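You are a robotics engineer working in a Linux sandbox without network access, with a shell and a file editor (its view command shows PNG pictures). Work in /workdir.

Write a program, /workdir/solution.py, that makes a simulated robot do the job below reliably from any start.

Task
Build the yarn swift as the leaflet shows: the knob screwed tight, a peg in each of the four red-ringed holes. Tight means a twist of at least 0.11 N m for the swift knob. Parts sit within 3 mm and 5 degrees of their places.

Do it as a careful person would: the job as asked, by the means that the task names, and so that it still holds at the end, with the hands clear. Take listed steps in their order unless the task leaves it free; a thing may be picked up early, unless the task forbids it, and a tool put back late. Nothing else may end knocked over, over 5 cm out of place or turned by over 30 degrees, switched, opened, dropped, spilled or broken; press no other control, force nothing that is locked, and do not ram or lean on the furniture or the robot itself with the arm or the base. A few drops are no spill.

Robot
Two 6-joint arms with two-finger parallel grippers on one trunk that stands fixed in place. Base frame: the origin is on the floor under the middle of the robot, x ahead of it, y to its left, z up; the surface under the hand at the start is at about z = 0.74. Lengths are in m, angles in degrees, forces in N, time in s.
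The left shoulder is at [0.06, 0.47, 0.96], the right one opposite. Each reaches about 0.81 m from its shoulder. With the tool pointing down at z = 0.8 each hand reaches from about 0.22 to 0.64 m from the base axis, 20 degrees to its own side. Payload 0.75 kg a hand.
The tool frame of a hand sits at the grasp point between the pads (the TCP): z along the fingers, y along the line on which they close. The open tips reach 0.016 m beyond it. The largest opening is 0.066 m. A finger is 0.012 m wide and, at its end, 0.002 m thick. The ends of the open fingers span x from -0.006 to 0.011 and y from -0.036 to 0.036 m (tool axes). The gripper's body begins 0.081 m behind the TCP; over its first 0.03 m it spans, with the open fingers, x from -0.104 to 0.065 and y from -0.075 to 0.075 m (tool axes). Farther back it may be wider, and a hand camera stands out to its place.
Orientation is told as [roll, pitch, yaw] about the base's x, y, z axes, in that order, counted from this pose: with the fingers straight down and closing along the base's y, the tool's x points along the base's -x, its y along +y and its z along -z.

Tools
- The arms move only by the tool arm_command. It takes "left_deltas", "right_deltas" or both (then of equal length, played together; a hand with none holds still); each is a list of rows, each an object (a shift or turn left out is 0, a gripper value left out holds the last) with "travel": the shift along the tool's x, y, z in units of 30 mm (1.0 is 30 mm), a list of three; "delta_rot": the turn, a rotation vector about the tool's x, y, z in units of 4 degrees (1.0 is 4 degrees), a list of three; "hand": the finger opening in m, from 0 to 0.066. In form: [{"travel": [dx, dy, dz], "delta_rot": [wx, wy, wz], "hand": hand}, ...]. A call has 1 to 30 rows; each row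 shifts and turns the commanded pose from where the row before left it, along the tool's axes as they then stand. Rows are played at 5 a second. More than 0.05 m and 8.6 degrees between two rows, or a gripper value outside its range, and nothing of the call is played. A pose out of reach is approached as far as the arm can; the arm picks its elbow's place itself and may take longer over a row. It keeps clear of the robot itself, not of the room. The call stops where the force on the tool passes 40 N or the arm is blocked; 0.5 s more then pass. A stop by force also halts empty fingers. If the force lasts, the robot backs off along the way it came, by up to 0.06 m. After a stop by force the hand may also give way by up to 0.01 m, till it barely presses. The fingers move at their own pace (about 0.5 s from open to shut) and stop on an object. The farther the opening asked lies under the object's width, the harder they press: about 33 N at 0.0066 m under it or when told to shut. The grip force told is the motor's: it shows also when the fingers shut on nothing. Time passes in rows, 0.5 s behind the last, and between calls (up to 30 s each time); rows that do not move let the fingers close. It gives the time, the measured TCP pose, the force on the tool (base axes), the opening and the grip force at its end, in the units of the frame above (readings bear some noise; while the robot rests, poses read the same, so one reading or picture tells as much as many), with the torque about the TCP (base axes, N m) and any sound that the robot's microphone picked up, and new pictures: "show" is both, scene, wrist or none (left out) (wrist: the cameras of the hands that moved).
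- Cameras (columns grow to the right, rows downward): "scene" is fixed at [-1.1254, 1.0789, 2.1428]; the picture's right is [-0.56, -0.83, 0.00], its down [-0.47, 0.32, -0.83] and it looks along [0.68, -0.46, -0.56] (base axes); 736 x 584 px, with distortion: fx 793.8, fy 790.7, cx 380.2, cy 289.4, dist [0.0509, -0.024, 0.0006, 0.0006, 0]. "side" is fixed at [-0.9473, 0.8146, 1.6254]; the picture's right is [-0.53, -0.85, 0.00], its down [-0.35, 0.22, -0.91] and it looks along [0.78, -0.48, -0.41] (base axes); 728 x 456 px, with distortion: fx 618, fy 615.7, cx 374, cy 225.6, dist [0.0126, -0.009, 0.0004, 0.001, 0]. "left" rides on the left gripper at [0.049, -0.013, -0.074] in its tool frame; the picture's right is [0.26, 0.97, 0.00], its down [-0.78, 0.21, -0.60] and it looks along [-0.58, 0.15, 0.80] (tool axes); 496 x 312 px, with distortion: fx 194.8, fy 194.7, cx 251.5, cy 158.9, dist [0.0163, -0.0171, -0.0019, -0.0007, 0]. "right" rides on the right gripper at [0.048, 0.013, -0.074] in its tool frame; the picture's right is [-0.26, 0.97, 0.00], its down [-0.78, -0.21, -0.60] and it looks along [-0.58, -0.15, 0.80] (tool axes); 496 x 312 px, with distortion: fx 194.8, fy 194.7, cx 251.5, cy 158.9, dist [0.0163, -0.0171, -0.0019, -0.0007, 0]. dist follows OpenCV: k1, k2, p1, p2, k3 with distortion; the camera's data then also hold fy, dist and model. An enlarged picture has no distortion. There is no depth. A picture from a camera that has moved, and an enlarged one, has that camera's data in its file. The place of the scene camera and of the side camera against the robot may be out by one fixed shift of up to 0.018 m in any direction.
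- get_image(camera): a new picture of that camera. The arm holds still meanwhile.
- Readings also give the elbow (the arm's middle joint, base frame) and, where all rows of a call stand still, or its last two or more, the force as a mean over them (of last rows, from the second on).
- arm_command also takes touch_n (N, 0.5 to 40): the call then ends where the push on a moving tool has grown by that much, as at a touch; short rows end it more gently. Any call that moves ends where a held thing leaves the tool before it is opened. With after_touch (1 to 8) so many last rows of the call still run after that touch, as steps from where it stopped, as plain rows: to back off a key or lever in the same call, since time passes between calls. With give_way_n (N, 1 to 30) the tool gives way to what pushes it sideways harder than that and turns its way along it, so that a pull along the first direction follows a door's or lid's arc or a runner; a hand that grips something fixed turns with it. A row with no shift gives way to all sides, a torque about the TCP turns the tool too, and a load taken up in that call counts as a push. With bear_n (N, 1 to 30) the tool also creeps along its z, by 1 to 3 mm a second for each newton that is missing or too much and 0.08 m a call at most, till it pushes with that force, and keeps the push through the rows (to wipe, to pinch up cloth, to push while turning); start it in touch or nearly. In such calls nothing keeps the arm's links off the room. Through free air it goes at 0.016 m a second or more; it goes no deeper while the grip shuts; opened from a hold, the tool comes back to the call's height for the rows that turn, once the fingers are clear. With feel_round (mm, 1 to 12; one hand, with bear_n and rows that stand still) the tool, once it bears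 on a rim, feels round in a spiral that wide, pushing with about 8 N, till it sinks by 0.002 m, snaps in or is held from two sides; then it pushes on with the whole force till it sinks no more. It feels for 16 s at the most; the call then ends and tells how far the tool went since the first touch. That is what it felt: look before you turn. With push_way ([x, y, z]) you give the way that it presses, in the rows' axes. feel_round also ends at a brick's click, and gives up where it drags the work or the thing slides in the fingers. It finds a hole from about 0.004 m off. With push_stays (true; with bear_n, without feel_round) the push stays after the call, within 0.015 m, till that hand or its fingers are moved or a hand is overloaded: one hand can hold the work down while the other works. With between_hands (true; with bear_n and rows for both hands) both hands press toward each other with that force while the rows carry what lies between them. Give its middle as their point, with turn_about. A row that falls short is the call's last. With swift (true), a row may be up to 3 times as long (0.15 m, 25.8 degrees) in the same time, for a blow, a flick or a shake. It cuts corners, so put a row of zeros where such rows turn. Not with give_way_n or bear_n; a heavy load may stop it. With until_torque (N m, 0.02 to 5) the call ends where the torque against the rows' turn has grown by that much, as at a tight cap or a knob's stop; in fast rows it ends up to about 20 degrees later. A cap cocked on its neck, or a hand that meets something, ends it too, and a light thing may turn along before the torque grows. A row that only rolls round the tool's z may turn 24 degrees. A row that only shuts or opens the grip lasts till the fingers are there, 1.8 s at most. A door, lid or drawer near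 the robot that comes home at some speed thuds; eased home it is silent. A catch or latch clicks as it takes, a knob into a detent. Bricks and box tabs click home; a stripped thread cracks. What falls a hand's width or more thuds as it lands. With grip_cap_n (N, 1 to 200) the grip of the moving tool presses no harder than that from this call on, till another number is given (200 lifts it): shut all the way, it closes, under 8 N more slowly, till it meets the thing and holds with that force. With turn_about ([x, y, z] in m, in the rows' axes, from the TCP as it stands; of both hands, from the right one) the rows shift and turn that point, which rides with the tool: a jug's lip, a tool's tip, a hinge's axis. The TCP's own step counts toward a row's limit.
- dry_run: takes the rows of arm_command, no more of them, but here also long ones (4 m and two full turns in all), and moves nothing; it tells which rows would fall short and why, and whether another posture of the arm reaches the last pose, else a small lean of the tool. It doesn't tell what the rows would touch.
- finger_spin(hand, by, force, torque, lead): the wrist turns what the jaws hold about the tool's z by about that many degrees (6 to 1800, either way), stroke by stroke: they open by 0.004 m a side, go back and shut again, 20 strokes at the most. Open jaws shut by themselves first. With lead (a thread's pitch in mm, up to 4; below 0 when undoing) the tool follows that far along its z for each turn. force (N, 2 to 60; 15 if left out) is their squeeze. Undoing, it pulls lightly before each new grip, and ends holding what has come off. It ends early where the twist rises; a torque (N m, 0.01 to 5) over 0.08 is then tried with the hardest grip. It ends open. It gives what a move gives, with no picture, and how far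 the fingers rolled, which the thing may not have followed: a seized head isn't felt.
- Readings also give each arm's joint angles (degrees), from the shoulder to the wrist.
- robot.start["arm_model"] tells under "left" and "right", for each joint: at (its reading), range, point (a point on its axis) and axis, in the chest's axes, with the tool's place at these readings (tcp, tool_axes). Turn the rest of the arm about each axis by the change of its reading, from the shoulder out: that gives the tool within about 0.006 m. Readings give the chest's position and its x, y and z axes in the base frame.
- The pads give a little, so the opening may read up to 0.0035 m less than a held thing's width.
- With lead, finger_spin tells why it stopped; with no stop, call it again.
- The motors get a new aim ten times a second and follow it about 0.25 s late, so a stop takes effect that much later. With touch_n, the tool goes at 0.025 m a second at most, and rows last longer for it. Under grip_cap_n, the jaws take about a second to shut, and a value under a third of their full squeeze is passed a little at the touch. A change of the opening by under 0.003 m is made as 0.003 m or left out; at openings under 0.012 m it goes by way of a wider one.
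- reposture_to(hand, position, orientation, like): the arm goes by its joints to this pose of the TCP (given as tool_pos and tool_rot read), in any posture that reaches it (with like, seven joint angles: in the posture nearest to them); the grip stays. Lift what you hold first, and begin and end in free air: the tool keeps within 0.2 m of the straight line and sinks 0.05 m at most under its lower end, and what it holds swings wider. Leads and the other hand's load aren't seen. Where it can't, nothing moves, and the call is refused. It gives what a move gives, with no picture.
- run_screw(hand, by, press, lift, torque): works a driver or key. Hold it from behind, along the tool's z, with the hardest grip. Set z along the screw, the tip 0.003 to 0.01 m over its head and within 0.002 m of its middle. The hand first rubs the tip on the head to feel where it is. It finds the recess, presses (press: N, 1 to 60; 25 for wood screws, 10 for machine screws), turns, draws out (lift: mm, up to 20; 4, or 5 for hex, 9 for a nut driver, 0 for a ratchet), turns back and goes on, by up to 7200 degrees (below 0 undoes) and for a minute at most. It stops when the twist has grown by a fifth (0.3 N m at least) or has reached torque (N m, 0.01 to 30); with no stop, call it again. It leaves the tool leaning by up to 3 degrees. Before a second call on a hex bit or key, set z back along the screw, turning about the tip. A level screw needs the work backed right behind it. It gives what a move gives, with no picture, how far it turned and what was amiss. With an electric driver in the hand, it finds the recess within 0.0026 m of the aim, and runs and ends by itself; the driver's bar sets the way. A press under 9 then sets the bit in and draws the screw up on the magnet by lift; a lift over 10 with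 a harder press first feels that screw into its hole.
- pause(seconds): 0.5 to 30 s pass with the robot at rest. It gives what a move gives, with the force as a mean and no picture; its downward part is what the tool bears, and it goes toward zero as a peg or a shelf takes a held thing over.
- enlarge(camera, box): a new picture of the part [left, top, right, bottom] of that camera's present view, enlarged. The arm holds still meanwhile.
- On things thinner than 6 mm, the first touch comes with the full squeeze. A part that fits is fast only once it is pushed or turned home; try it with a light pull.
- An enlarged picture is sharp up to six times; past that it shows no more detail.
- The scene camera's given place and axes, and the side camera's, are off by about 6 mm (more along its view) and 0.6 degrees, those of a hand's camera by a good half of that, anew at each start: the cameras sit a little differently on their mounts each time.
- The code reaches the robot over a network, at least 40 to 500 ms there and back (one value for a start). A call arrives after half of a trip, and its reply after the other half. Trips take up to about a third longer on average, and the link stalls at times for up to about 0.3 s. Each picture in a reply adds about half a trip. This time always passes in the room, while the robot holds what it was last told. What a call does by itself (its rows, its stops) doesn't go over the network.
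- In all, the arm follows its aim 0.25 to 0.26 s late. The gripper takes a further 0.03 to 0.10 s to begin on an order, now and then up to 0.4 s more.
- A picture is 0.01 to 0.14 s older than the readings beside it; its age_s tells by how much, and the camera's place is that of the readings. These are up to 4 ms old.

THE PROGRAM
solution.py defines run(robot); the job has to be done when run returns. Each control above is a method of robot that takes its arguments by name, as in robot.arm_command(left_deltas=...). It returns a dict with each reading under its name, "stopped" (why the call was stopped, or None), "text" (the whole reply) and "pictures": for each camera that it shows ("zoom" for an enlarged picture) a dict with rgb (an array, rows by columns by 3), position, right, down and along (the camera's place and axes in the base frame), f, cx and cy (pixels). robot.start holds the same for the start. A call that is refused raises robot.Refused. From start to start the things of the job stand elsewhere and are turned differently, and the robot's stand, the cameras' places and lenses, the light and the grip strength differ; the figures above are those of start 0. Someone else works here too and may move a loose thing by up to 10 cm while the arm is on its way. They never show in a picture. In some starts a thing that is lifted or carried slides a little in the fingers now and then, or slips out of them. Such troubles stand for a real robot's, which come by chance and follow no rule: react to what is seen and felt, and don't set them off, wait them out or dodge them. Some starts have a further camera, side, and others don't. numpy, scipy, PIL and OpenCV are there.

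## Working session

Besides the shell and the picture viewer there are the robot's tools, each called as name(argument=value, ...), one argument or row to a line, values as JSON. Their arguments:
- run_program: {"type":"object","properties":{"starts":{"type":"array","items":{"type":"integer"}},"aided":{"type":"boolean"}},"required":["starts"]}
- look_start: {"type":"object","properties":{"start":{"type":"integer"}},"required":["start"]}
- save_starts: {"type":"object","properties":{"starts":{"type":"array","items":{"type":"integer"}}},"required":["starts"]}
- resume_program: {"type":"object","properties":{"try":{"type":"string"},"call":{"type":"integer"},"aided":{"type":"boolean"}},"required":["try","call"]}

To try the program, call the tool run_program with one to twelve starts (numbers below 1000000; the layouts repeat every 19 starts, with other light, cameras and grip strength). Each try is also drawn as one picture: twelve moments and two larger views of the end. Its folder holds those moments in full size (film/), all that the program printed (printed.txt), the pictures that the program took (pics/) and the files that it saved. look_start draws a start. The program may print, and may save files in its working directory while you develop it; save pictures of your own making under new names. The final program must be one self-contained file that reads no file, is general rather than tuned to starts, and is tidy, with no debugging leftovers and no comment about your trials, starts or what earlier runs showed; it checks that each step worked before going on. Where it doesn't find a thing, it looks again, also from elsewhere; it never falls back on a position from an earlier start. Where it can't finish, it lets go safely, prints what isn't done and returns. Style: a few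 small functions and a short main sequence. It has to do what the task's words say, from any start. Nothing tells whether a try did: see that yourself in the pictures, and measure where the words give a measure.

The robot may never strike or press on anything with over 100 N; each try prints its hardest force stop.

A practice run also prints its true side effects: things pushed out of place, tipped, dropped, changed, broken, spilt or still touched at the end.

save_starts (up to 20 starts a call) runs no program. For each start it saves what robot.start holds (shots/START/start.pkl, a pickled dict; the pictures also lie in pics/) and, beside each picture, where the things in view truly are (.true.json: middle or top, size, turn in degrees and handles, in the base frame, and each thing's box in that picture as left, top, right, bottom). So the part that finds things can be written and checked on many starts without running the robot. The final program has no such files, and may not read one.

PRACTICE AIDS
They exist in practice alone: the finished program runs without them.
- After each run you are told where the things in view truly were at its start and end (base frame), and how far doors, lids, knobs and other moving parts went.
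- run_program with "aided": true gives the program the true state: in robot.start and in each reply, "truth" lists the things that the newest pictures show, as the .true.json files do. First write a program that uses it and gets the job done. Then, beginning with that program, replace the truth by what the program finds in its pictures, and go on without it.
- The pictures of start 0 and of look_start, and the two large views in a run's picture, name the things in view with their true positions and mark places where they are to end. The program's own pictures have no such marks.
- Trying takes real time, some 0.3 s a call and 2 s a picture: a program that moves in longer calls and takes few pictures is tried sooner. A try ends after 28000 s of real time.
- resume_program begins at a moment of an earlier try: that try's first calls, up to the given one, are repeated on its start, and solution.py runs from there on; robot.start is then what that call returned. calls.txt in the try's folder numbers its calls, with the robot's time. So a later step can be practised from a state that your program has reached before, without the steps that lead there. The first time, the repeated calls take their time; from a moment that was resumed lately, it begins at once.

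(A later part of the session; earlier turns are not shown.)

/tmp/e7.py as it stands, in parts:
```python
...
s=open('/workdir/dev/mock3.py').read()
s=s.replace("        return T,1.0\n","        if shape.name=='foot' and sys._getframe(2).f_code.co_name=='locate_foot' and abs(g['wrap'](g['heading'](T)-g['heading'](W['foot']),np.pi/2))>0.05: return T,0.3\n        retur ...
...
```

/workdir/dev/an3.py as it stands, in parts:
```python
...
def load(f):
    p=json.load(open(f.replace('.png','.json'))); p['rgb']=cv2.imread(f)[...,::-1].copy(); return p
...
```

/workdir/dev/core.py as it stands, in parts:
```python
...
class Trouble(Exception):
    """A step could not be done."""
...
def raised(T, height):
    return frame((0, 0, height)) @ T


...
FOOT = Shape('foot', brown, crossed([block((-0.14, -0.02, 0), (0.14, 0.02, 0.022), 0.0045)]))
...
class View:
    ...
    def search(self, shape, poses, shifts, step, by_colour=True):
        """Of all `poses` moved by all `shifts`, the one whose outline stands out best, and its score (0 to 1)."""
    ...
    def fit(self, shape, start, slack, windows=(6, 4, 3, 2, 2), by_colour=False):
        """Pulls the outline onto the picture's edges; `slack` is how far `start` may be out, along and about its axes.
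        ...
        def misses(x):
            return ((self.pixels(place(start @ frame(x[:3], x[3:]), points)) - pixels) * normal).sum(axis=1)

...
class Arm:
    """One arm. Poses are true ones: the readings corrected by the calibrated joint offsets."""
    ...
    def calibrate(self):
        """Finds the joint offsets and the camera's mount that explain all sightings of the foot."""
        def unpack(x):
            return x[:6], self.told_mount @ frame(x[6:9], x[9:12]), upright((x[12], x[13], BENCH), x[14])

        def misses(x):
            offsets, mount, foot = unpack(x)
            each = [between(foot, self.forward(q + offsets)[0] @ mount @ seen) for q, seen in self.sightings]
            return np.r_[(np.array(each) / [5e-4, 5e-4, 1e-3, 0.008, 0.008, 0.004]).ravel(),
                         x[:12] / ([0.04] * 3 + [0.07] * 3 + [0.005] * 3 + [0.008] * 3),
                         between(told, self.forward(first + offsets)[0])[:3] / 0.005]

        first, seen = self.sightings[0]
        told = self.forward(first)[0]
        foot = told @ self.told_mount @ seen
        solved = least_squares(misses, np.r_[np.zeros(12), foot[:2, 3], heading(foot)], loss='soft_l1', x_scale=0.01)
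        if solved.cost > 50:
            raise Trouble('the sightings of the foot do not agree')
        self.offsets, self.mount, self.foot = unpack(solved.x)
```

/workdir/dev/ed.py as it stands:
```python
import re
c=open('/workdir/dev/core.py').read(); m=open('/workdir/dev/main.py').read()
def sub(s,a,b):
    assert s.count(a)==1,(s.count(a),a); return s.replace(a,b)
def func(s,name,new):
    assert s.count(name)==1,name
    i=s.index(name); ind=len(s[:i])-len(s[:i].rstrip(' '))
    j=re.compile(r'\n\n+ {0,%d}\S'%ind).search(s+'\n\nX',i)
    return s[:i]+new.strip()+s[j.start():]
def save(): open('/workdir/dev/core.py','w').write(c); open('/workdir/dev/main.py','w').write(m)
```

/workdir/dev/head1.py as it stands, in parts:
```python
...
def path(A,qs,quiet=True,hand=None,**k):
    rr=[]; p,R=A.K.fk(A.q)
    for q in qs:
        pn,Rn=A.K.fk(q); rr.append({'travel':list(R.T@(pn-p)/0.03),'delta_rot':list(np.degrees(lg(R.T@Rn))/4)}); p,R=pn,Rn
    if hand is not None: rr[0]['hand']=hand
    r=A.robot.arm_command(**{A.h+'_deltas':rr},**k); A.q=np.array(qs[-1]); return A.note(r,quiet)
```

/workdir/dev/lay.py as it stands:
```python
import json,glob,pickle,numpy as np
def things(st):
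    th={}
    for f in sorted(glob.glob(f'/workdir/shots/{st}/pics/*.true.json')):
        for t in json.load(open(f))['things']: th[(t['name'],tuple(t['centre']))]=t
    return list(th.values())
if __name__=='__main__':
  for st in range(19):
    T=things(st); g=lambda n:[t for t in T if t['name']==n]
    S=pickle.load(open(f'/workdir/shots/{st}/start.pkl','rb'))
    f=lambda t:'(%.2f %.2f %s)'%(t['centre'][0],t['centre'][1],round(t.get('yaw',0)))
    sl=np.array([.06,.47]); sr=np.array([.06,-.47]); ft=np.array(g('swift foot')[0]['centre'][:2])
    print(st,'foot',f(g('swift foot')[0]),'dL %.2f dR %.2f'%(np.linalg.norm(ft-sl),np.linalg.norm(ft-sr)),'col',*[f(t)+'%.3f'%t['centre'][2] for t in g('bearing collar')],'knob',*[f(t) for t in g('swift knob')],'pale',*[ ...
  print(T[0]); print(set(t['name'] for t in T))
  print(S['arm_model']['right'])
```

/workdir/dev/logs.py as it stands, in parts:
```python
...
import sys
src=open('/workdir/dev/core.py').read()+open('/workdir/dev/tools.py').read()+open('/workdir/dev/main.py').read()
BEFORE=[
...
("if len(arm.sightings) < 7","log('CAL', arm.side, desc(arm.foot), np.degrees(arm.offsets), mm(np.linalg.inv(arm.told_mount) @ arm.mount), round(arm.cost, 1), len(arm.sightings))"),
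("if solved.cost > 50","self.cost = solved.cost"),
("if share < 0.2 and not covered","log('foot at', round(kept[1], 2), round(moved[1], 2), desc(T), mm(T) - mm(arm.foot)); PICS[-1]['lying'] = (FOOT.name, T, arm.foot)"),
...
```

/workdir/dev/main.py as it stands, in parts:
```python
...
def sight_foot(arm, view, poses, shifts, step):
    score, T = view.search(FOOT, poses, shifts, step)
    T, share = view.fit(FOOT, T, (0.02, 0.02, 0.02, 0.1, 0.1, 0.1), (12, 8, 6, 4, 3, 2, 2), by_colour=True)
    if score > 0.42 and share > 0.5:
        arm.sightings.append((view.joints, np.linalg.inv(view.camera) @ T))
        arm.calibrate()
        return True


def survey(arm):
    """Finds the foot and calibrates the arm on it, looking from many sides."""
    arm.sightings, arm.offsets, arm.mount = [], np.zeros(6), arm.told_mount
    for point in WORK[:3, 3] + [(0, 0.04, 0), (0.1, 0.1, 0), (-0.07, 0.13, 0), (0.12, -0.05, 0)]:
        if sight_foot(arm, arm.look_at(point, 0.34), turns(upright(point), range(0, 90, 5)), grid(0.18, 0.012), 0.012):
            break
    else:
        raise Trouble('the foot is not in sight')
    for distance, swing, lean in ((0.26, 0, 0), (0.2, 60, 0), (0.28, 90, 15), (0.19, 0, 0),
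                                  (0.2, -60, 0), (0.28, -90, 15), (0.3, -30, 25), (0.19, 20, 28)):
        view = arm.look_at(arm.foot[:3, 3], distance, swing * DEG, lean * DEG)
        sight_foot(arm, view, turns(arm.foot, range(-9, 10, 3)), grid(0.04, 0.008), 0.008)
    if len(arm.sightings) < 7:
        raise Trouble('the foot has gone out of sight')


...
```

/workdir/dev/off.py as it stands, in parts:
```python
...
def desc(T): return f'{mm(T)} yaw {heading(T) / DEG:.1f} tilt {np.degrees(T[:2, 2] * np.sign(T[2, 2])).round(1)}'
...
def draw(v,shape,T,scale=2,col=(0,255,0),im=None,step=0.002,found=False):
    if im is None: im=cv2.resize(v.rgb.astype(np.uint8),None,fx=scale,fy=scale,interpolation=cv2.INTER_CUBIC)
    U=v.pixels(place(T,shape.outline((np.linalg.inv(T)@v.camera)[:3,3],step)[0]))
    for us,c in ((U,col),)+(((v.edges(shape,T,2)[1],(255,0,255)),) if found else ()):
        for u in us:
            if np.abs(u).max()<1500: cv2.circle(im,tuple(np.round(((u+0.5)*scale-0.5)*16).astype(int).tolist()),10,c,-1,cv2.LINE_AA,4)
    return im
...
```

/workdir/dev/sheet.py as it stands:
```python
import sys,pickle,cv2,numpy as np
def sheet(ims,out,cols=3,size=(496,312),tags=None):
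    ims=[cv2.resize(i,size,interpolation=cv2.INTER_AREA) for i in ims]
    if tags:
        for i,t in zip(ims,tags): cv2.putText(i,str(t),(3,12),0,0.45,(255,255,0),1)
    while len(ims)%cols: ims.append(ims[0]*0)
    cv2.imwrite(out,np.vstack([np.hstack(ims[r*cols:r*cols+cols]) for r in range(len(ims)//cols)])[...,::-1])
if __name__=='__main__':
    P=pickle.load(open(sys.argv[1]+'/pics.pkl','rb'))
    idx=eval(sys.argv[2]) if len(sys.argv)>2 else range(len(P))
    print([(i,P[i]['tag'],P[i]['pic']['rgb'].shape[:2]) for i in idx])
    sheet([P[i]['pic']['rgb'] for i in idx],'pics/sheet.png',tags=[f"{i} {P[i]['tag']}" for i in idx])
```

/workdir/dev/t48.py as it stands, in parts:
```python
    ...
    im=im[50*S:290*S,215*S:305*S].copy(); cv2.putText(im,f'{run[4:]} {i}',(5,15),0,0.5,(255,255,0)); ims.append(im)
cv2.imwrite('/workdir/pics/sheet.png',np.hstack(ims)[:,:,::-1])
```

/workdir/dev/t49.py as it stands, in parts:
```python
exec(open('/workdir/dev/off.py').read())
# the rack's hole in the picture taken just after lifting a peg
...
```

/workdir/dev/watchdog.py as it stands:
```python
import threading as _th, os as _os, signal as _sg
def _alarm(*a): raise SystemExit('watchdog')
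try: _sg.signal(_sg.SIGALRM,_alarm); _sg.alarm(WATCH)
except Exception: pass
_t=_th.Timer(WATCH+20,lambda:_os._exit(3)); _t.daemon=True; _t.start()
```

```bash
cd /workdir; ls runs/055_start118/pics | grep png | tr '\n' ' ' | cut -c1-600; cat > dev/t50.py <<'EOF'
"""replay surveys from a run's saved pictures: run side first last"""
exec(open('/workdir/dev/off.py').read()); exec(open('/workdir/dev/main.py').read())
from PIL import Image
run,side,a,b=sys.argv[1],sys.argv[2],int(sys.argv[3]),int(sys.argv[4])
st=pickle.load(open(f'/workdir/shots/{run.split("start")[1]}/start.pkl','rb'))
files=[f for f in sorted(glob.glob(f'/workdir/runs/{run}/pics/*_{side}.png')) if a<=int(os.path.basename(f)[:3])<=b]
class R:
    start=st; i=0
    def get_image(s,camera):
        if s.i>=len(files): raise SystemExit
        f=files[s.i]; s.i+=1; p=json.load(open(f[:-3]+'json')); p['rgb']=np.array(Image.open(f).convert('RGB')); s.f=os.path.basename(f)
        return dict(pictures={camera:p})
rb=R(); arm=Arm(rb,side); Arm.travel=lambda *a,**k:None
ims=[]; _ls=least_squares
def least_squares(*a,**k):
    r=_ls(*a,**k); print('    cost',round(r.cost,1),'offsets',np.degrees(r.x[:6]),'last miss',r.fun[:-15][-6:]); return r
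def sight_foot(arm, view, poses, shifts, step):
    score, T0 = view.search(FOOT, poses, shifts, step)
    T, share = view.fit(FOOT, T0, (0.02, 0.02, 0.02, 0.1, 0.1, 0.1), (12, 8, 6, 4, 3, 2, 2), by_colour=True)
    print(rb.f,round(score,2),round(share,2),desc(T))
    im=draw(view,FOOT,T,1,step=0.004); cv2.putText(im,rb.f,(5,15),0,0.5,(255,255,0)); ims.append(im)
    if score > 0.42 and share > 0.5:
        arm.sightings.append((view.joints, np.linalg.inv(view.camera) @ T))
        arm.calibrate()
        return True
try:
    for _ in range(4):
        try: survey(arm); print('OK')
        except Trouble as t: print('TROUBLE',t)
finally:
    ims=ims[:9]+[ims[0]*0]*(9-len(ims)); cv2.imwrite('/workdir/pics/sheet.png',np.vstack([np.hstack(ims[i:i+3]) for i in (0,3,6)])[:,:,::-1])
EOF
python3 dev/t50.py 055_start118 right 1 32 2>&1 | cut -c1-150 | head -44
```

```text
000_left.png 000_right.png 000_scene.png 000_side.png 007_left.png 009_left.png 012_left.png 014_left.png 017_left.png 019_left.png 022_left.png 025_left.png 027_left.png 058_left.png 065_right.png 067_right.png 070_right.png 072_right.png 075_right.png 077_right.png 087_right.png 090_right.png 092_right.png 095_right.png 097_right.png 100_right.png 109_right.png 112_right.png 114_right.png 116_right.png 119_right.png 121_right.png 123_right.png 126_right.png 128_right.png 132_right.png 134_right.png 136_right.png 139_right.png 141_right.png 169_right.png 173_right.png 204_right.png 213_left.p
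Traceback (most recent call last):
  File "/workdir/dev/t50.py", line 28, in <module>
    try: survey(arm); print('OK')
         ~~~~~~^^^^^
  File "<string>", line 28, in survey
  File "<string>", line 523, in look_at
  File "<string>", line 506, in look
  File "/workdir/dev/t50.py", line 10, in get_image
    if s.i>=len(files): raise SystemExit
                        ^^^^^^^^^^^^^^^^
SystemExit

During handling of the above exception, another exception occurred:

Traceback (most recent call last):
  File "/workdir/dev/t50.py", line 31, in <module>
    ims=ims[:9]+[ims[0]*0]*(9-len(ims)); cv2.imwrite('/workdir/pics/sheet.png',np.vstack([np.hstack(ims[i:i+3]) for i in (0,3,6)])[:,:,::-1])
                 ~~~^^^
IndexError: list index out of range
```

```bash
cd /workdir; python3 dev/t50.py 055_start118 right 60 128 2>&1 | cut -c1-150 | head -48
```

```text
065_right.png 0.84 0.67 [416.6 -15.5 731.8] yaw 57.1 tilt [-5.3 -0.7]
    cost 3.9 offsets [-1.38  0.4  -1.34  3.89  4.07  0.75] last miss [-0.   -0.   -0.21 -0.15 -0.45  0.  ]
067_right.png 0.69 0.44 [393.9 -31.1 744.7] yaw 55.8 tilt [ 1.6 -1.3]
070_right.png 0.61 0.91 [395.2 -26.4 753.7] yaw 54.2 tilt [ 5.2 -0.4]
    cost 24.4 offsets [-0.36  1.18 -2.02  1.    2.25  1.34] last miss [ 0.   -0.    3.78  3.57  0.95 -0.06]
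072_right.png 0.78 0.93 [409.8 -15.4 747.9] yaw 55.7 tilt [ 1.4 -0.8]
    cost 31.6 offsets [-0.02  0.17 -0.05  0.15  2.9   3.54] last miss [ 0.37 -0.33  1.06  1.96  1.99  0.49]
075_right.png 0.65 0.71 [401.4 -36.5 741.5] yaw 54.3 tilt [2.8 0.1]
    cost 43.3 offsets [ 0.08  1.14 -2.29 -0.17  4.74  5.59] last miss [-1.37  0.84  0.68  4.94  4.32  1.21]
077_right.png 0.47 0.64 [406.8 -31.1 735.1] yaw 53.3 tilt [6.2 2.4]
    cost 64.9 offsets [-0.28  0.33 -1.05  0.81  2.42  5.36] last miss [-0.18  0.29 -2.38  6.97  5.98  4.73]
TROUBLE the sightings of the foot do not agree
087_right.png 0.84 0.88 [408.3 -21.  748.4] yaw 58.2 tilt [ 0.5 -1. ]
    cost 0.7 offsets [ 0.34  0.41  0.12 -0.96 -0.01 -0.04] last miss [-0.    0.    0.14  0.08  0.01 -0.  ]
090_right.png 0.8 0.78 [409.2 -25.8 739.1] yaw 58.5 tilt [-0.1 -0.2]
    cost 1.2 offsets [ 0.32  0.54 -0.25 -0.91  0.38  2.67] last miss [-0.19  0.21 -0.37  0.14 -0.09 -0.01]
092_right.png 0.63 0.83 [409.8 -21.3 738.8] yaw 55.7 tilt [-0.1 -0.5]
    cost 2.4 offsets [ 0.28  0.34 -0.09 -0.78  0.73  2.3 ] last miss [ 0.07  0.04 -0.7   0.11 -0.45 -0.23]
095_right.png 0.77 0.94 [414.2 -26.2 741. ] yaw 56.0 tilt [0.3 0.1]
    cost 2.9 offsets [ 0.33 -0.01  0.44 -0.91  0.54  2.6 ] last miss [ 0.03 -0.13  0.54  0.44  0.36 -0.07]
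097_right.png 0.65 0.72 [412.4 -27.5 739. ] yaw 55.8 tilt [-0.2  0. ]
    cost 4.1 offsets [ 0.28 -0.26  0.66 -0.77  0.65  1.9 ] last miss [-0.29  0.9  -0.6   0.06 -0.01 -0.01]
100_right.png 0.48 0.53 [409.3 -21.7 728.1] yaw 58.4 tilt [6.9 3.5]
    cost 57.9 offsets [ 0.14 -0.31  1.91 -0.41 -1.14  0.4 ] last miss [  1.05   6.56 -11.21   8.26  12.74   9.6 ]
TROUBLE the sightings of the foot do not agree
109_right.png 0.85 0.86 [408.4 -20.7 747.9] yaw 58.1 tilt [ 0.4 -1.1]
    cost 0.6 offsets [ 0.32  0.44  0.03 -0.9   0.16 -0.06] last miss [-0.   -0.    0.13  0.07 -0.01  0.  ]
112_right.png 0.81 0.8 [408.8 -26.  739.5] yaw 58.5 tilt [ 0.1 -0.1]
    cost 1.0 offsets [ 0.3   0.56 -0.31 -0.86  0.46  2.54] last miss [-0.19  0.22 -0.22  0.22  0.06  0.07]
114_right.png 0.62 0.81 [409.6 -21.4 739.2] yaw 55.8 tilt [-0.1 -0.5]
    cost 2.0 offsets [ 0.27  0.43 -0.23 -0.76  0.82  2.22] last miss [ 0.07  0.04 -0.49  0.21 -0.41 -0.13]
116_right.png 0.77 0.94 [414.3 -25.6 741. ] yaw 56.0 tilt [0.3 0.2]
    cost 2.6 offsets [ 0.32  0.02  0.45 -0.88  0.51  2.84] last miss [ 0.05 -0.22  0.53  0.45  0.36 -0.13]
119_right.png 0.64 0.73 [412.3 -27.4 739.3] yaw 55.5 tilt [-0.1  0.1]
    cost 3.4 offsets [ 0.27 -0.18  0.61 -0.75  0.63  2.29] last miss [-0.32  0.77 -0.4   0.01  0.07 -0.1 ]
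121_right.png 0.45 0.6 [409.8 -24.  732. ] yaw 57.2 tilt [3.7 1.4]
    cost 31.7 offsets [ 0.15 -0.24  1.34 -0.43 -0.48  1.41] last miss [ 0.47  4.89 -7.45  4.89  5.4   5.07]
123_right.png 0.7 0.78 [411.8 -30.1 741.2] yaw 56.6 tilt [-0.7 -0.5]
    cost 36.6 offsets [ 0.21 -0.22  0.47 -0.57  0.69  2.27] last miss [-0.85 -0.67  0.64  0.16 -0.73 -0.02]
126_right.png 0.82 0.75 [412.7 -27.  739.8] yaw 55.5 tilt [-0.7  0.2]
    cost 37.8 offsets [ 0.27 -0.11  0.52 -0.74  0.54  3.24] last miss [ 0.24  0.01 -0.14 -0.49 -0.35 -0.87]
128_right.png 0.62 0.81 [411.8 -27.4 740.2] yaw 55.1 tilt [ 0.1 -0.1]
    cost 38.3 offsets [ 0.23 -0.17  0.56 -0.63  0.58  2.86] last miss [-0.02  0.69  0.06  0.02  0.02 -0.26]
OK
```

View /workdir/pics/sheet.png

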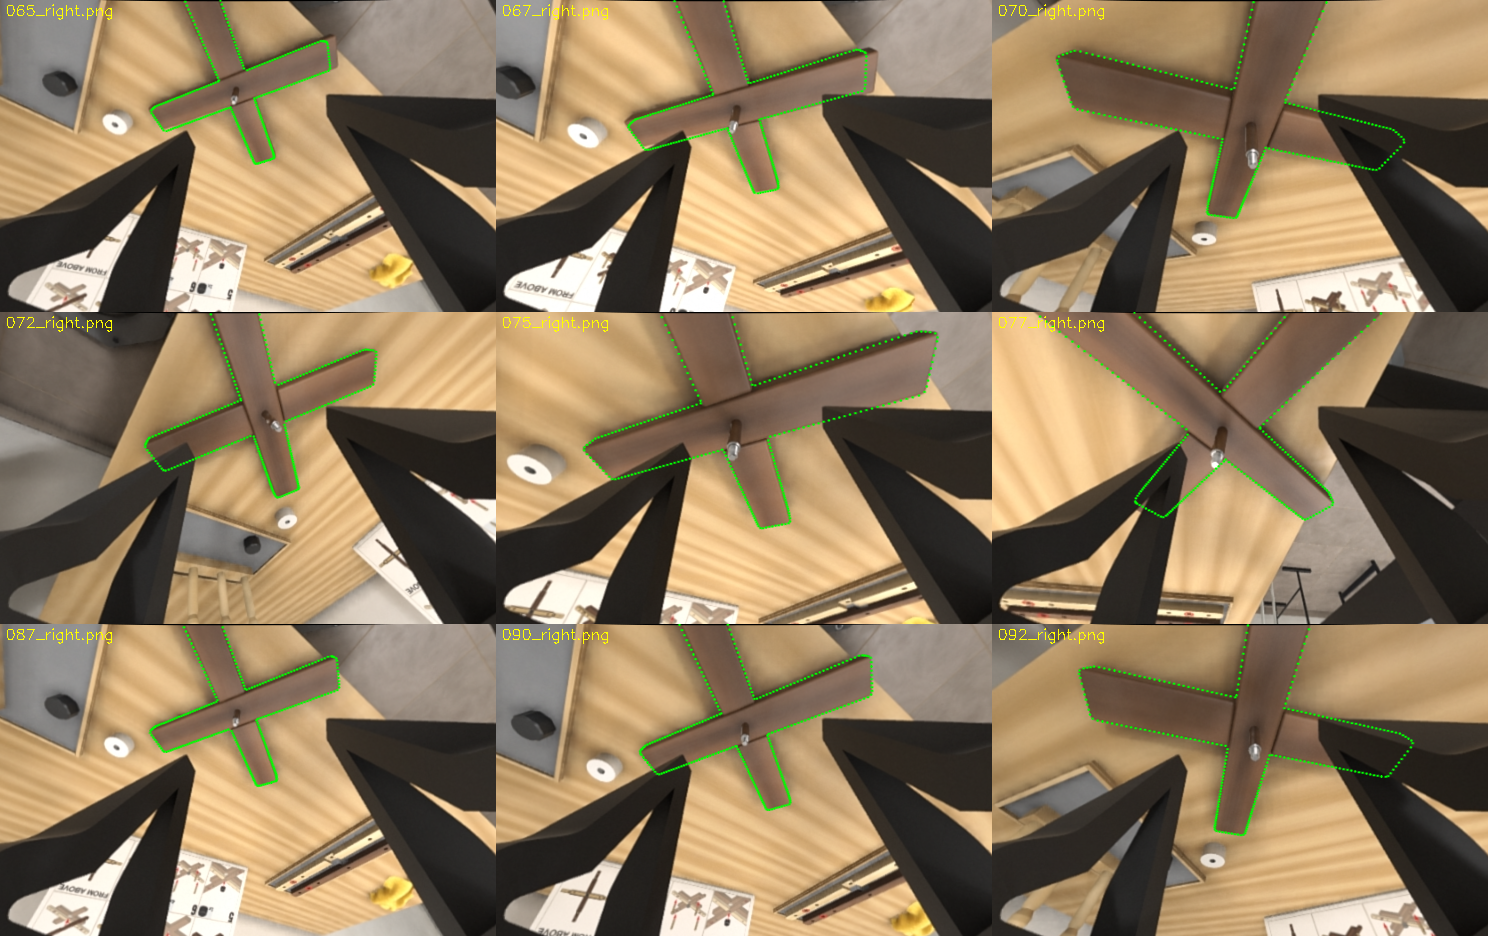

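```bash
cd /workdir; python3 dev/t50.py 055_start109 left 1 22 2>&1 | cut -c1-110 | head -10; cp pics/sheet.png /tmp/a.png; python3 dev/t50.py 055_start111 left 1 30 2>&1 | grep -v cost | cut -c1-110 | head -11; python3 - <<'EOF'
import cv2,numpy as np
a=cv2.imread('/tmp/a.png'); b=cv2.imread('/workdir/pics/sheet.png')
cv2.imwrite('/workdir/pics/sheet.png',cv2.resize(np.vstack([a[:624],b]),None,fx=0.7,fy=0.7,interpolation=cv2.INTER_AREA))
EOF
```

```text
007_left.png 0.73 0.96 [496.2  81.9 733.6] yaw 78.3 tilt [2.2 0.7]
    cost 0.3 offsets [ 0.75 -0.24  0.3  -2.1  -0.71  0.17] last miss [ 0.    0.   -0.01  0.13 -0.02  0.  ]
009_left.png 0.7 0.96 [505.9  82.1 739.2] yaw 77.7 tilt [ 0.1 -0.1]
    cost 0.8 offsets [ 0.64 -0.08 -0.05 -1.81 -0.69  0.05] last miss [-0.11  0.15 -0.18  0.26  0.24 -0.42]
012_left.png 0.52 0.93 [466.6  30.5 737.9] yaw 79.4 tilt [-0.2 -0.5]
    cost 40.9 offsets [ 0.26  2.84 -5.59 -0.87  0.55 -4.4 ] last miss [-0.27  0.25 -1.68 -0.64  0.33  7.33]
014_left.png 0.85 0.82 [495.4  67.5 741.3] yaw 75.6 tilt [-1.1 -0.6]
    cost 89.4 offsets [ 0.38  1.23 -0.28 -1.16 -2.77 -2.14] last miss [ 0.34 -1.01 -1.62 -0.5  -0.67  2.55]
TROUBLE the sightings of the foot do not agree
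006_left.png 0.79 0.92 [493.1  13.7 735.1] yaw 4.2 tilt [ 1.5 -0.9]
008_left.png 0.78 0.89 [499.5   4.8 739.4] yaw 3.9 tilt [-0.3 -0. ]
011_left.png 0.2 0.22 [506.1  -4.4 740.3] yaw 5.7 tilt [-1.7  0.2]
013_left.png 0.16 0.17 [501.4  35.2 740.7] yaw 5.5 tilt [-0.4  2.8]
016_left.png 0.2 0.2 [494.6  -6.7 759.3] yaw 4.3 tilt [24.5  3.7]
018_left.png 0.22 0.42 [513.1 -47.1 739.1] yaw 5.7 tilt [0.1 0.2]
021_left.png 0.17 0.18 [506.5   6.4 738.4] yaw 5.1 tilt [-0.1  1.6]
023_left.png 0.14 0.18 [502.4  52.8 740.4] yaw 5.6 tilt [1.8 0.6]
026_left.png 0.17 0.16 [479.4  31.8 766.7] yaw 4.4 tilt [27.7  4.1]
TROUBLE the foot has gone out of sight
```

View /workdir/pics/sheet.png

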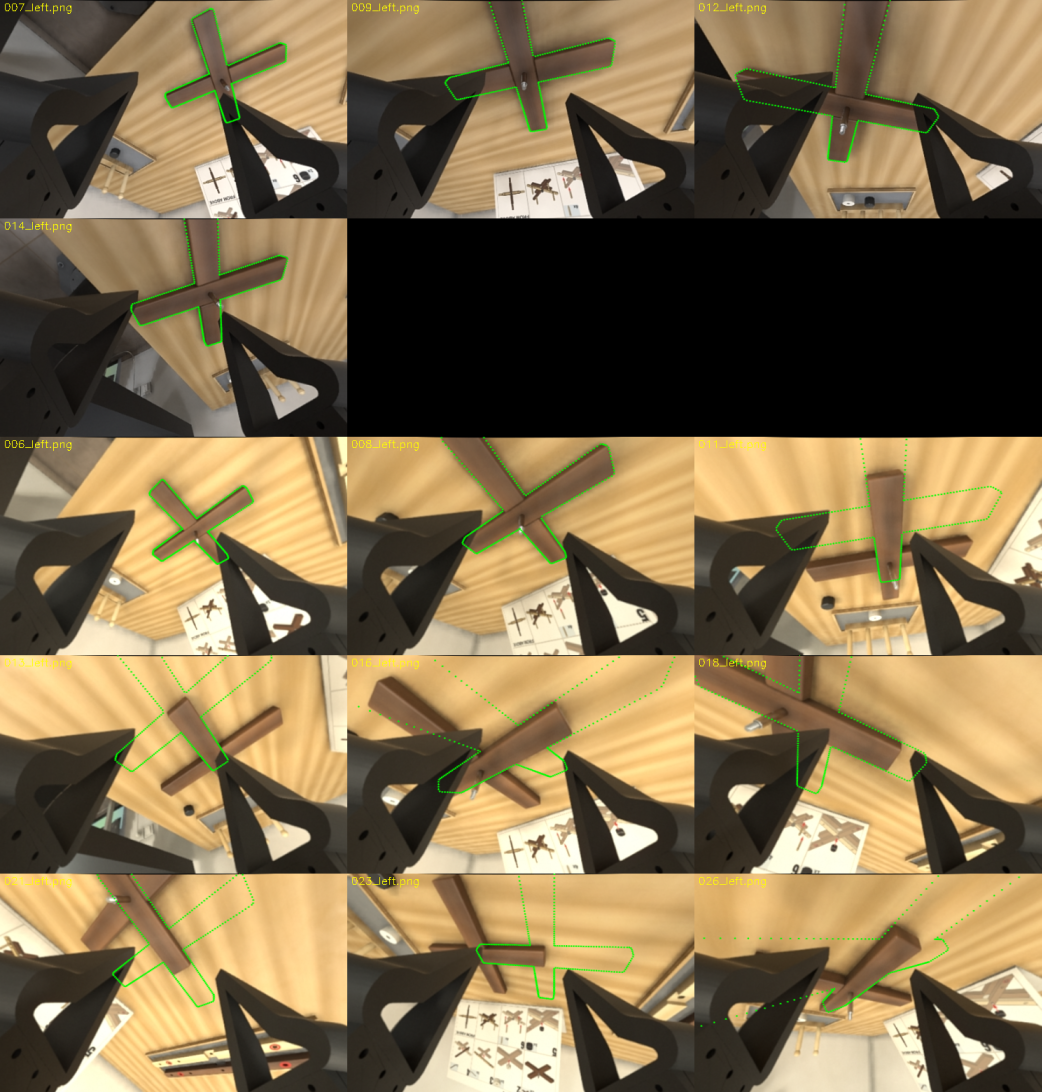

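save_starts(
  starts=[93,97,98,99,100,101,102,103,104,105,106,107,108,110,112,113,114,115,116,117],
)

```text
shots/93: start.pkl, pics/000_scene.true.json, pics/000_right.true.json, pics/000_left.true.json, pics/000_side.true.json
shots/97: start.pkl, pics/000_scene.true.json, pics/000_right.true.json, pics/000_left.true.json, pics/000_side.true.json
shots/98: start.pkl, pics/000_scene.true.json, pics/000_right.true.json, pics/000_left.true.json, pics/000_side.true.json
shots/99: start.pkl, pics/000_scene.true.json, pics/000_right.true.json, pics/000_left.true.json, pics/000_side.true.json
shots/100: start.pkl, pics/000_scene.true.json, pics/000_right.true.json, pics/000_left.true.json, pics/000_side.true.json
shots/101: start.pkl, pics/000_scene.true.json, pics/000_right.true.json, pics/000_left.true.json, pics/000_side.true.json
shots/102: start.pkl, pics/000_scene.true.json, pics/000_right.true.json, pics/000_left.true.json, pics/000_side.true.json
shots/103: start.pkl, pics/000_scene.true.json, pics/000_right.true.json, pics/000_left.true.json, pics/000_side.true.json
shots/104: start.pkl, pics/000_scene.true.json, pics/000_right.true.json, pics/000_left.true.json, pics/000_side.true.json
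shots/105: start.pkl, pics/000_scene.true.json, pics/000_right.true.json, pics/000_left.true.json, pics/000_side.true.json
shots/106: start.pkl, pics/000_scene.true.json, pics/000_right.true.json, pics/000_left.true.json, pics/000_side.true.json
shots/107: start.pkl, pics/000_scene.true.json, pics/000_right.true.json, pics/000_left.true.json, pics/000_side.true.json
shots/108: start.pkl, pics/000_scene.true.json, pics/000_right.true.json, pics/000_left.true.json, pics/000_side.true.json
shots/110: start.pkl, pics/000_scene.true.json, pics/000_right.true.json, pics/000_left.true.json, pics/000_side.true.json
shots/112: start.pkl, pics/000_scene.true.json, pics/000_right.true.json, pics/000_left.true.json, pics/000_side.true.json
shots/113: start.pkl, pics/000_scene.true.json, pics/000_right.true.json, pics/000_left.true.json, pics/000_side.true.json
shots/114: start.pkl, pics/000_scene.true.json, pics/000_right.true.json, pics/000_left.true.json, pics/000_side.true.json
shots/115: start.pkl, pics/000_scene.true.json, pics/000_right.true.json, pics/000_left.true.json, pics/000_side.true.json
shots/116: start.pkl, pics/000_scene.true.json, pics/000_right.true.json, pics/000_left.true.json, pics/000_side.true.json
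shots/117: start.pkl, pics/000_scene.true.json, pics/000_right.true.json, pics/000_left.true.json, pics/000_side.true.json
```

```bash
cd /workdir; grep -h "^CAL" runs/05[234]*/log.txt | awk '{printf "%s/%s ", $(NF-1), $NF}'; echo
cat > dev/t51.py <<'EOF'
"""replay all surveys of some batches from their raw pictures; per-sighting misses"""
exec(open('/workdir/dev/off.py').read()); exec(open('/workdir/dev/main.py').read())
from PIL import Image
from multiprocessing import Pool
class R:
    def __init__(s,st,files): s.start,s.files,s.i=st,files,0
    def get_image(s,camera):
        f=s.files[s.i]; s.i+=1; p=json.load(open(f[:-3]+'json')); p['rgb']=np.array(Image.open(f).convert('RGB'))
        return dict(pictures={camera:p})
Arm.travel=lambda *a,**k:None
_ls=least_squares; LAST=[None]
def least_squares(*a,**k):
    LAST[0]=_ls(*a,**k); return LAST[0]
if len(sys.argv)>2: exec(open(sys.argv[2]).read())
def one(job):
    run,side,skip=job
    st=pickle.load(open(f'/workdir/shots/{run.split("start")[1]}/start.pkl','rb'))
    rb=R(st,sorted(glob.glob(f'/workdir/runs/{run}/pics/*_{side}.png'))[1+skip:]); arm=Arm(rb,side)
    try: survey(arm); r='ok'
    except Trouble as t: r='TROUBLE'
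    return f'{run[9:]:>3} {side[0]} {r} n {len(arm.sightings)} cost {LAST[0].cost:.0f} '+' '.join(f'{x:.0f}' for x in np.linalg.norm(LAST[0].fun[:-15].reshape(-1,6),axis=1))
runs=sorted(os.path.basename(r) for p in sys.argv[1].split(',') for r in glob.glob(f'/workdir/runs/{p}*'))
jobs=[(r,s,0) for r in runs if os.path.exists(f'/workdir/shots/{r.split("start")[1]}') for s in ('left','right')]+[('055_start118','right',12)]
with Pool(2) as pool: res=pool.map(one,jobs)
for a,b in zip(res[::2],res[1::2]+['']): print(f'{a:<48}',b)
EOF
time python3 dev/t51.py 052,055
```

```text
5.2/9 5.5/9 4.4/9 3.8/9 22.2/9 8.8/9 7.9/9 8.9/9 8.5/9 8.9/9 3.1/9 15.7/9 8.1/9 16.0/9 4.8/9 7.1/9 7.9/9 5.3/9 4.9/9 9.8/9 8.3/9 6.3/9 18.9/9 5.3/9 6.3/9 5.5/9 32.6/9 4.7/9 3.9/9 7.1/9 7.6/9 8.2/9 7.4/9 14.9/9 3.8/9 15.7/9 8.1/9 8.6/9 16.1/9 5.3/9 7.4/9 8.2/9 7.0/9 5.9/9 3.9/9 8.9/9 28.2/9 6.0/9 19.5/9 6.4/9 7.3/9 5.8/9 33.8/9 8.7/9 7.9/9 15.5/9 11.4/9 7.2/9 5.5/9 6.8/9 21.6/9 5.7/9 5.9/9 6.9/9 
100 l ok n 9 cost 5 1 1 0 1 1 1 1 2 0            100 r ok n 9 cost 5 1 0 2 1 1 1 1 1 0
101 l ok n 9 cost 4 1 0 1 1 1 1 1 2 0            101 r ok n 9 cost 4 1 1 1 0 1 1 1 1 1
102 l ok n 9 cost 22 9 1 1 1 1 2 2 1 2           102 r ok n 9 cost 9 3 1 1 1 1 1 1 1 1
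103 l TROUBLE n 5 cost 52 4 19 2 1 4             103 r ok n 9 cost 9 2 1 1 1 1 1 1 2 1
104 l ok n 9 cost 9 1 1 1 1 1 1 3 2 1            104 r ok n 9 cost 3 1 0 1 1 0 1 1 1 0
105 l ok n 9 cost 16 7 1 1 1 1 1 2 1 1           105 r ok n 9 cost 8 1 1 2 1 1 2 2 2 1
106 l ok n 9 cost 16 9 1 1 1 1 1 2 1 1           106 r ok n 9 cost 5 1 1 1 0 1 2 1 1 1
107 l ok n 9 cost 7 1 1 1 1 1 1 1 1 1            107 r ok n 9 cost 8 1 1 1 1 1 2 1 3 1
 93 l ok n 9 cost 5 1 1 1 1 1 0 1 1 1             93 r ok n 9 cost 5 1 1 1 1 1 1 1 1 1
 97 l ok n 9 cost 10 1 1 1 1 0 1 4 2 1            97 r ok n 9 cost 8 1 1 1 1 1 2 1 2 1
 98 l ok n 9 cost 6 1 2 1 1 1 0 1 1 0             98 r ok n 9 cost 19 2 2 7 2 1 1 1 1 0
 99 l ok n 9 cost 5 1 1 1 1 0 1 1 1 1             99 r ok n 9 cost 6 1 1 1 1 1 1 1 1 1
108 l ok n 9 cost 14 5 1 2 1 1 1 2 2 1           108 r ok n 9 cost 4 1 0 0 0 1 1 1 1 1
109 l TROUBLE n 4 cost 89 7 7 40 3               109 r ok n 9 cost 17 1 1 1 1 1 8 2 0 1
110 l ok n 9 cost 5 1 1 0 1 2 1 1 1 1            110 r ok n 9 cost 4 1 1 1 1 1 1 0 0 1
111 l TROUBLE n 2 cost 1 1 0                     111 r ok n 9 cost 28 1 1 1 1 1 13 1 1 1
112 l ok n 9 cost 6 1 1 1 1 1 1 1 1 1            112 r ok n 9 cost 29 1 1 1 1 1 14 1 1 1
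113 l ok n 9 cost 7 2 1 1 1 1 1 0 2 1            113 r ok n 9 cost 9 2 1 1 1 0 1 2 2 1
114 l ok n 9 cost 18 3 6 1 1 3 1 1 1 1           114 r ok n 9 cost 37 1 1 1 1 1 15 1 1 1
115 l ok n 9 cost 4 1 1 1 1 0 1 1 1 1            115 r ok n 9 cost 8 2 1 2 2 1 1 1 1 1
116 l ok n 9 cost 6 1 1 1 3 1 1 1 1 1            116 r ok n 9 cost 8 2 1 1 1 1 1 1 1 1
117 l ok n 9 cost 5 1 1 1 1 1 1 1 1 0            117 r ok n 9 cost 20 2 2 8 2 1 1 1 1 1
118 l ok n 9 cost 5 1 1 1 1 0 1 1 1 1            118 r TROUBLE n 5 cost 65 16 4 6 7 11
118 r ok n 8 cost 5 1 1 1 1 1 1 1 1              
real	1m29.143s
user	2m46.109s
sys	0m2.594s
```

```bash
cd /workdir; cat > /tmp/vb.py <<'EOF'
def sight_foot(arm, view, poses, shifts, step):
    score, T = view.search(FOOT, poses, shifts, step)
    starts = [T, raised(T, 0.012), raised(T, -0.012)] + ([arm.foot] if arm.sightings else [])
    T, share = max((view.fit(FOOT, T, (0.02, 0.02, 0.02, 0.1, 0.1, 0.1), (12, 8, 6, 4, 3, 2, 2), by_colour=True) for T in starts), key=lambda f: f[1])
    if score > 0.42 and share > 0.5:
        arm.sightings.append((view.joints, np.linalg.inv(view.camera) @ T))
        arm.calibrate()
        return True
EOF
cat > /tmp/vc.py <<'EOF'
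def sight_foot(arm, view, poses, shifts, step):
    score, T = view.search(FOOT, poses, shifts, step)
    T, share = max((view.fit(FOOT, T, np.array((0.02, 0.02, 0.02, 0.1, 0.1, 0.1)) * k, (12, 8, 6, 4, 3, 2, 2), by_colour=True) for k in (1, 0.1)), key=lambda f: f[1])
    T, share = view.fit(FOOT, T, (0.02, 0.02, 0.02, 0.1, 0.1, 0.1), (6, 4, 3, 2, 2), by_colour=True)
    if score > 0.42 and share > 0.5:
        arm.sightings.append((view.joints, np.linalg.inv(view.camera) @ T))
        arm.calibrate()
        return True
EOF
for v in vb vc; do echo $v; python3 dev/t51.py 052,055 /tmp/$v.py | sed 's/  \+/\n/' | awk '$7>11 || /TROUBLE/ || $5<9'; done
```

```text
vb
102 l ok n 9 cost 23 10 1 1 1 1 2 2 1 2
103 l ok n 9 cost 16 2 1 1 1 6 1 2 1 1
104 l ok n 9 cost 15 1 1 1 2 1 1 7 2 1
105 l ok n 9 cost 16 7 1 1 1 1 1 2 1 1
106 l ok n 9 cost 16 9 1 1 1 1 1 2 1 1
98 r ok n 9 cost 18 2 2 7 2 1 1 1 1 0
108 l ok n 9 cost 14 5 1 2 1 1 1 2 2 1
109 l TROUBLE n 4 cost 89 7 7 40 3
109 r ok n 9 cost 18 1 1 1 1 1 8 2 0 1
111 l TROUBLE n 2 cost 1 1 0
111 r ok n 9 cost 29 1 1 1 1 1 13 1 1 1
112 r ok n 9 cost 26 1 1 1 1 1 12 1 1 1
114 l ok n 9 cost 18 3 6 1 1 3 1 1 1 1
114 r ok n 9 cost 37 1 1 1 1 1 15 1 1 1
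117 r ok n 9 cost 20 2 2 8 2 1 1 1 1 1
118 r ok n 9 cost 30 2 2 2 2 3 10 2 1 1
118 r ok n 8 cost 5 1 1 1 1 1 1 1 1

vc
102 l ok n 9 cost 22 9 1 1 1 1 2 2 1 2
103 l ok n 9 cost 17 2 1 1 1 6 1 2 1 1
105 l ok n 9 cost 16 7 1 1 1 1 1 2 1 1
106 l ok n 9 cost 19 11 1 1 1 1 1 2 1 1
98 r ok n 9 cost 19 2 2 7 2 1 2 1 1 0
108 l ok n 9 cost 14 5 1 2 1 1 1 2 2 1
109 l TROUBLE n 4 cost 89 7 7 40 3
109 r ok n 9 cost 17 1 1 1 1 1 9 2 0 1
111 l TROUBLE n 2 cost 1 1 0
111 r ok n 9 cost 30 1 1 1 1 1 14 1 1 1
112 r ok n 9 cost 29 1 1 1 1 1 15 1 1 1
114 l ok n 9 cost 18 3 6 1 1 3 1 1 1 1
114 r ok n 9 cost 37 1 1 1 1 1 15 1 1 1
118 r TROUBLE n 5 cost 67 26 1 1 1 10
118 r ok n 8 cost 5 1 1 1 1 1 1 1 1
```

```bash
cd /workdir; python3 - <<'EOF'
exec(open('/workdir/dev/ed.py').read())
m=sub(m,"""    T, share = view.fit(FOOT, T, (0.02, 0.02, 0.02, 0.1, 0.1, 0.1), (12, 8, 6, 4, 3, 2, 2), by_colour=True)
""","""    T, share = max((view.fit(FOOT, raised(T, z), [0.02] * 3 + [0.1] * 3, (12, 8, 6, 4, 3, 2, 2), by_colour=True)
                    for z in (0, 0.012, -0.012)), key=lambda fit: fit[1])
""")
m=sub(m,"""    if len(arm.sightings) < 7:
        raise Trouble('the foot has gone out of sight')
""","""    while len(arm.sightings) > 7 and (misses := arm.calibrate()).max() > 4:
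        del arm.sightings[misses.argmax()]
    if len(arm.sightings) < 7 or arm.calibrate().max() > 12:
        raise Trouble('the foot has moved or gone out of sight')
""")
c=sub(c,'''        """Finds the joint offsets and the camera's mount that explain all sightings of the foot."""
''','''        """Finds the joint offsets and the camera's mount that explain the sightings of the foot.

        Returns how far each sighting is then out, in multiples of its usual error."""
''')
c=sub(c,"solved.cost > 50","solved.cost > 80")
c=sub(c,"""        self.offsets, self.mount, self.foot = unpack(solved.x)
""","""        self.offsets, self.mount, self.foot = unpack(solved.x)
        return np.linalg.norm(solved.fun[:6 * len(self.sightings)].reshape(-1, 6), axis=1)
""")
save()
EOF
sed -i 's/"if solved.cost > 50"/"if solved.cost > 80"/' dev/logs.py; awk 'length>120' dev/core.py dev/main.py
python3 dev/t51.py 052,055 | sed 's/  \+/\n/' | awk '$7>11 || /TROUBLE/ || $5<9'
```

```text
102 l ok n 8 cost 6 1 1 0 1 2 1 1 1
103 l ok n 8 cost 5 2 1 1 1 1 1 1 1
104 l ok n 8 cost 5 1 0 1 1 1 1 1 1
105 l ok n 8 cost 5 1 1 1 1 1 1 1 1
106 l ok n 8 cost 5 1 1 1 1 1 2 1 1
98 r ok n 8 cost 7 2 1 1 1 1 1 1 1
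108 l ok n 8 cost 8 1 2 1 1 0 2 2 1
109 l TROUBLE n 4 cost 89 7 7 40 3
109 r ok n 8 cost 4 1 1 1 1 1 1 0 1
111 l TROUBLE n 2 cost 1 1 0
111 r ok n 8 cost 4 1 1 1 1 1 1 1 1
112 r ok n 8 cost 3 1 1 1 1 1 0 1 1
114 l ok n 8 cost 9 3 1 0 3 1 1 0 1
114 r ok n 8 cost 5 1 0 2 1 1 1 1 1
117 r ok n 8 cost 7 2 1 1 1 1 0 1 1
118 r ok n 7 cost 11 1 3 2 1 4 1 1
118 r ok n 8 cost 5 1 1 1 1 1 1 1 1
```

```bash
cd /workdir; cp dev/core.py dev/core_v13.py; cp dev/main.py dev/main_v13.py; cp solution.py dev/solution_v12_12of12.py; cat dev/core.py dev/main.py > solution.py; timeout 500 python3 dev/mock3.py 0 17 | grep -v slow
```

```text
0 ok 719 calls 14.2 s
17 ok 718 calls 14.7 s
```

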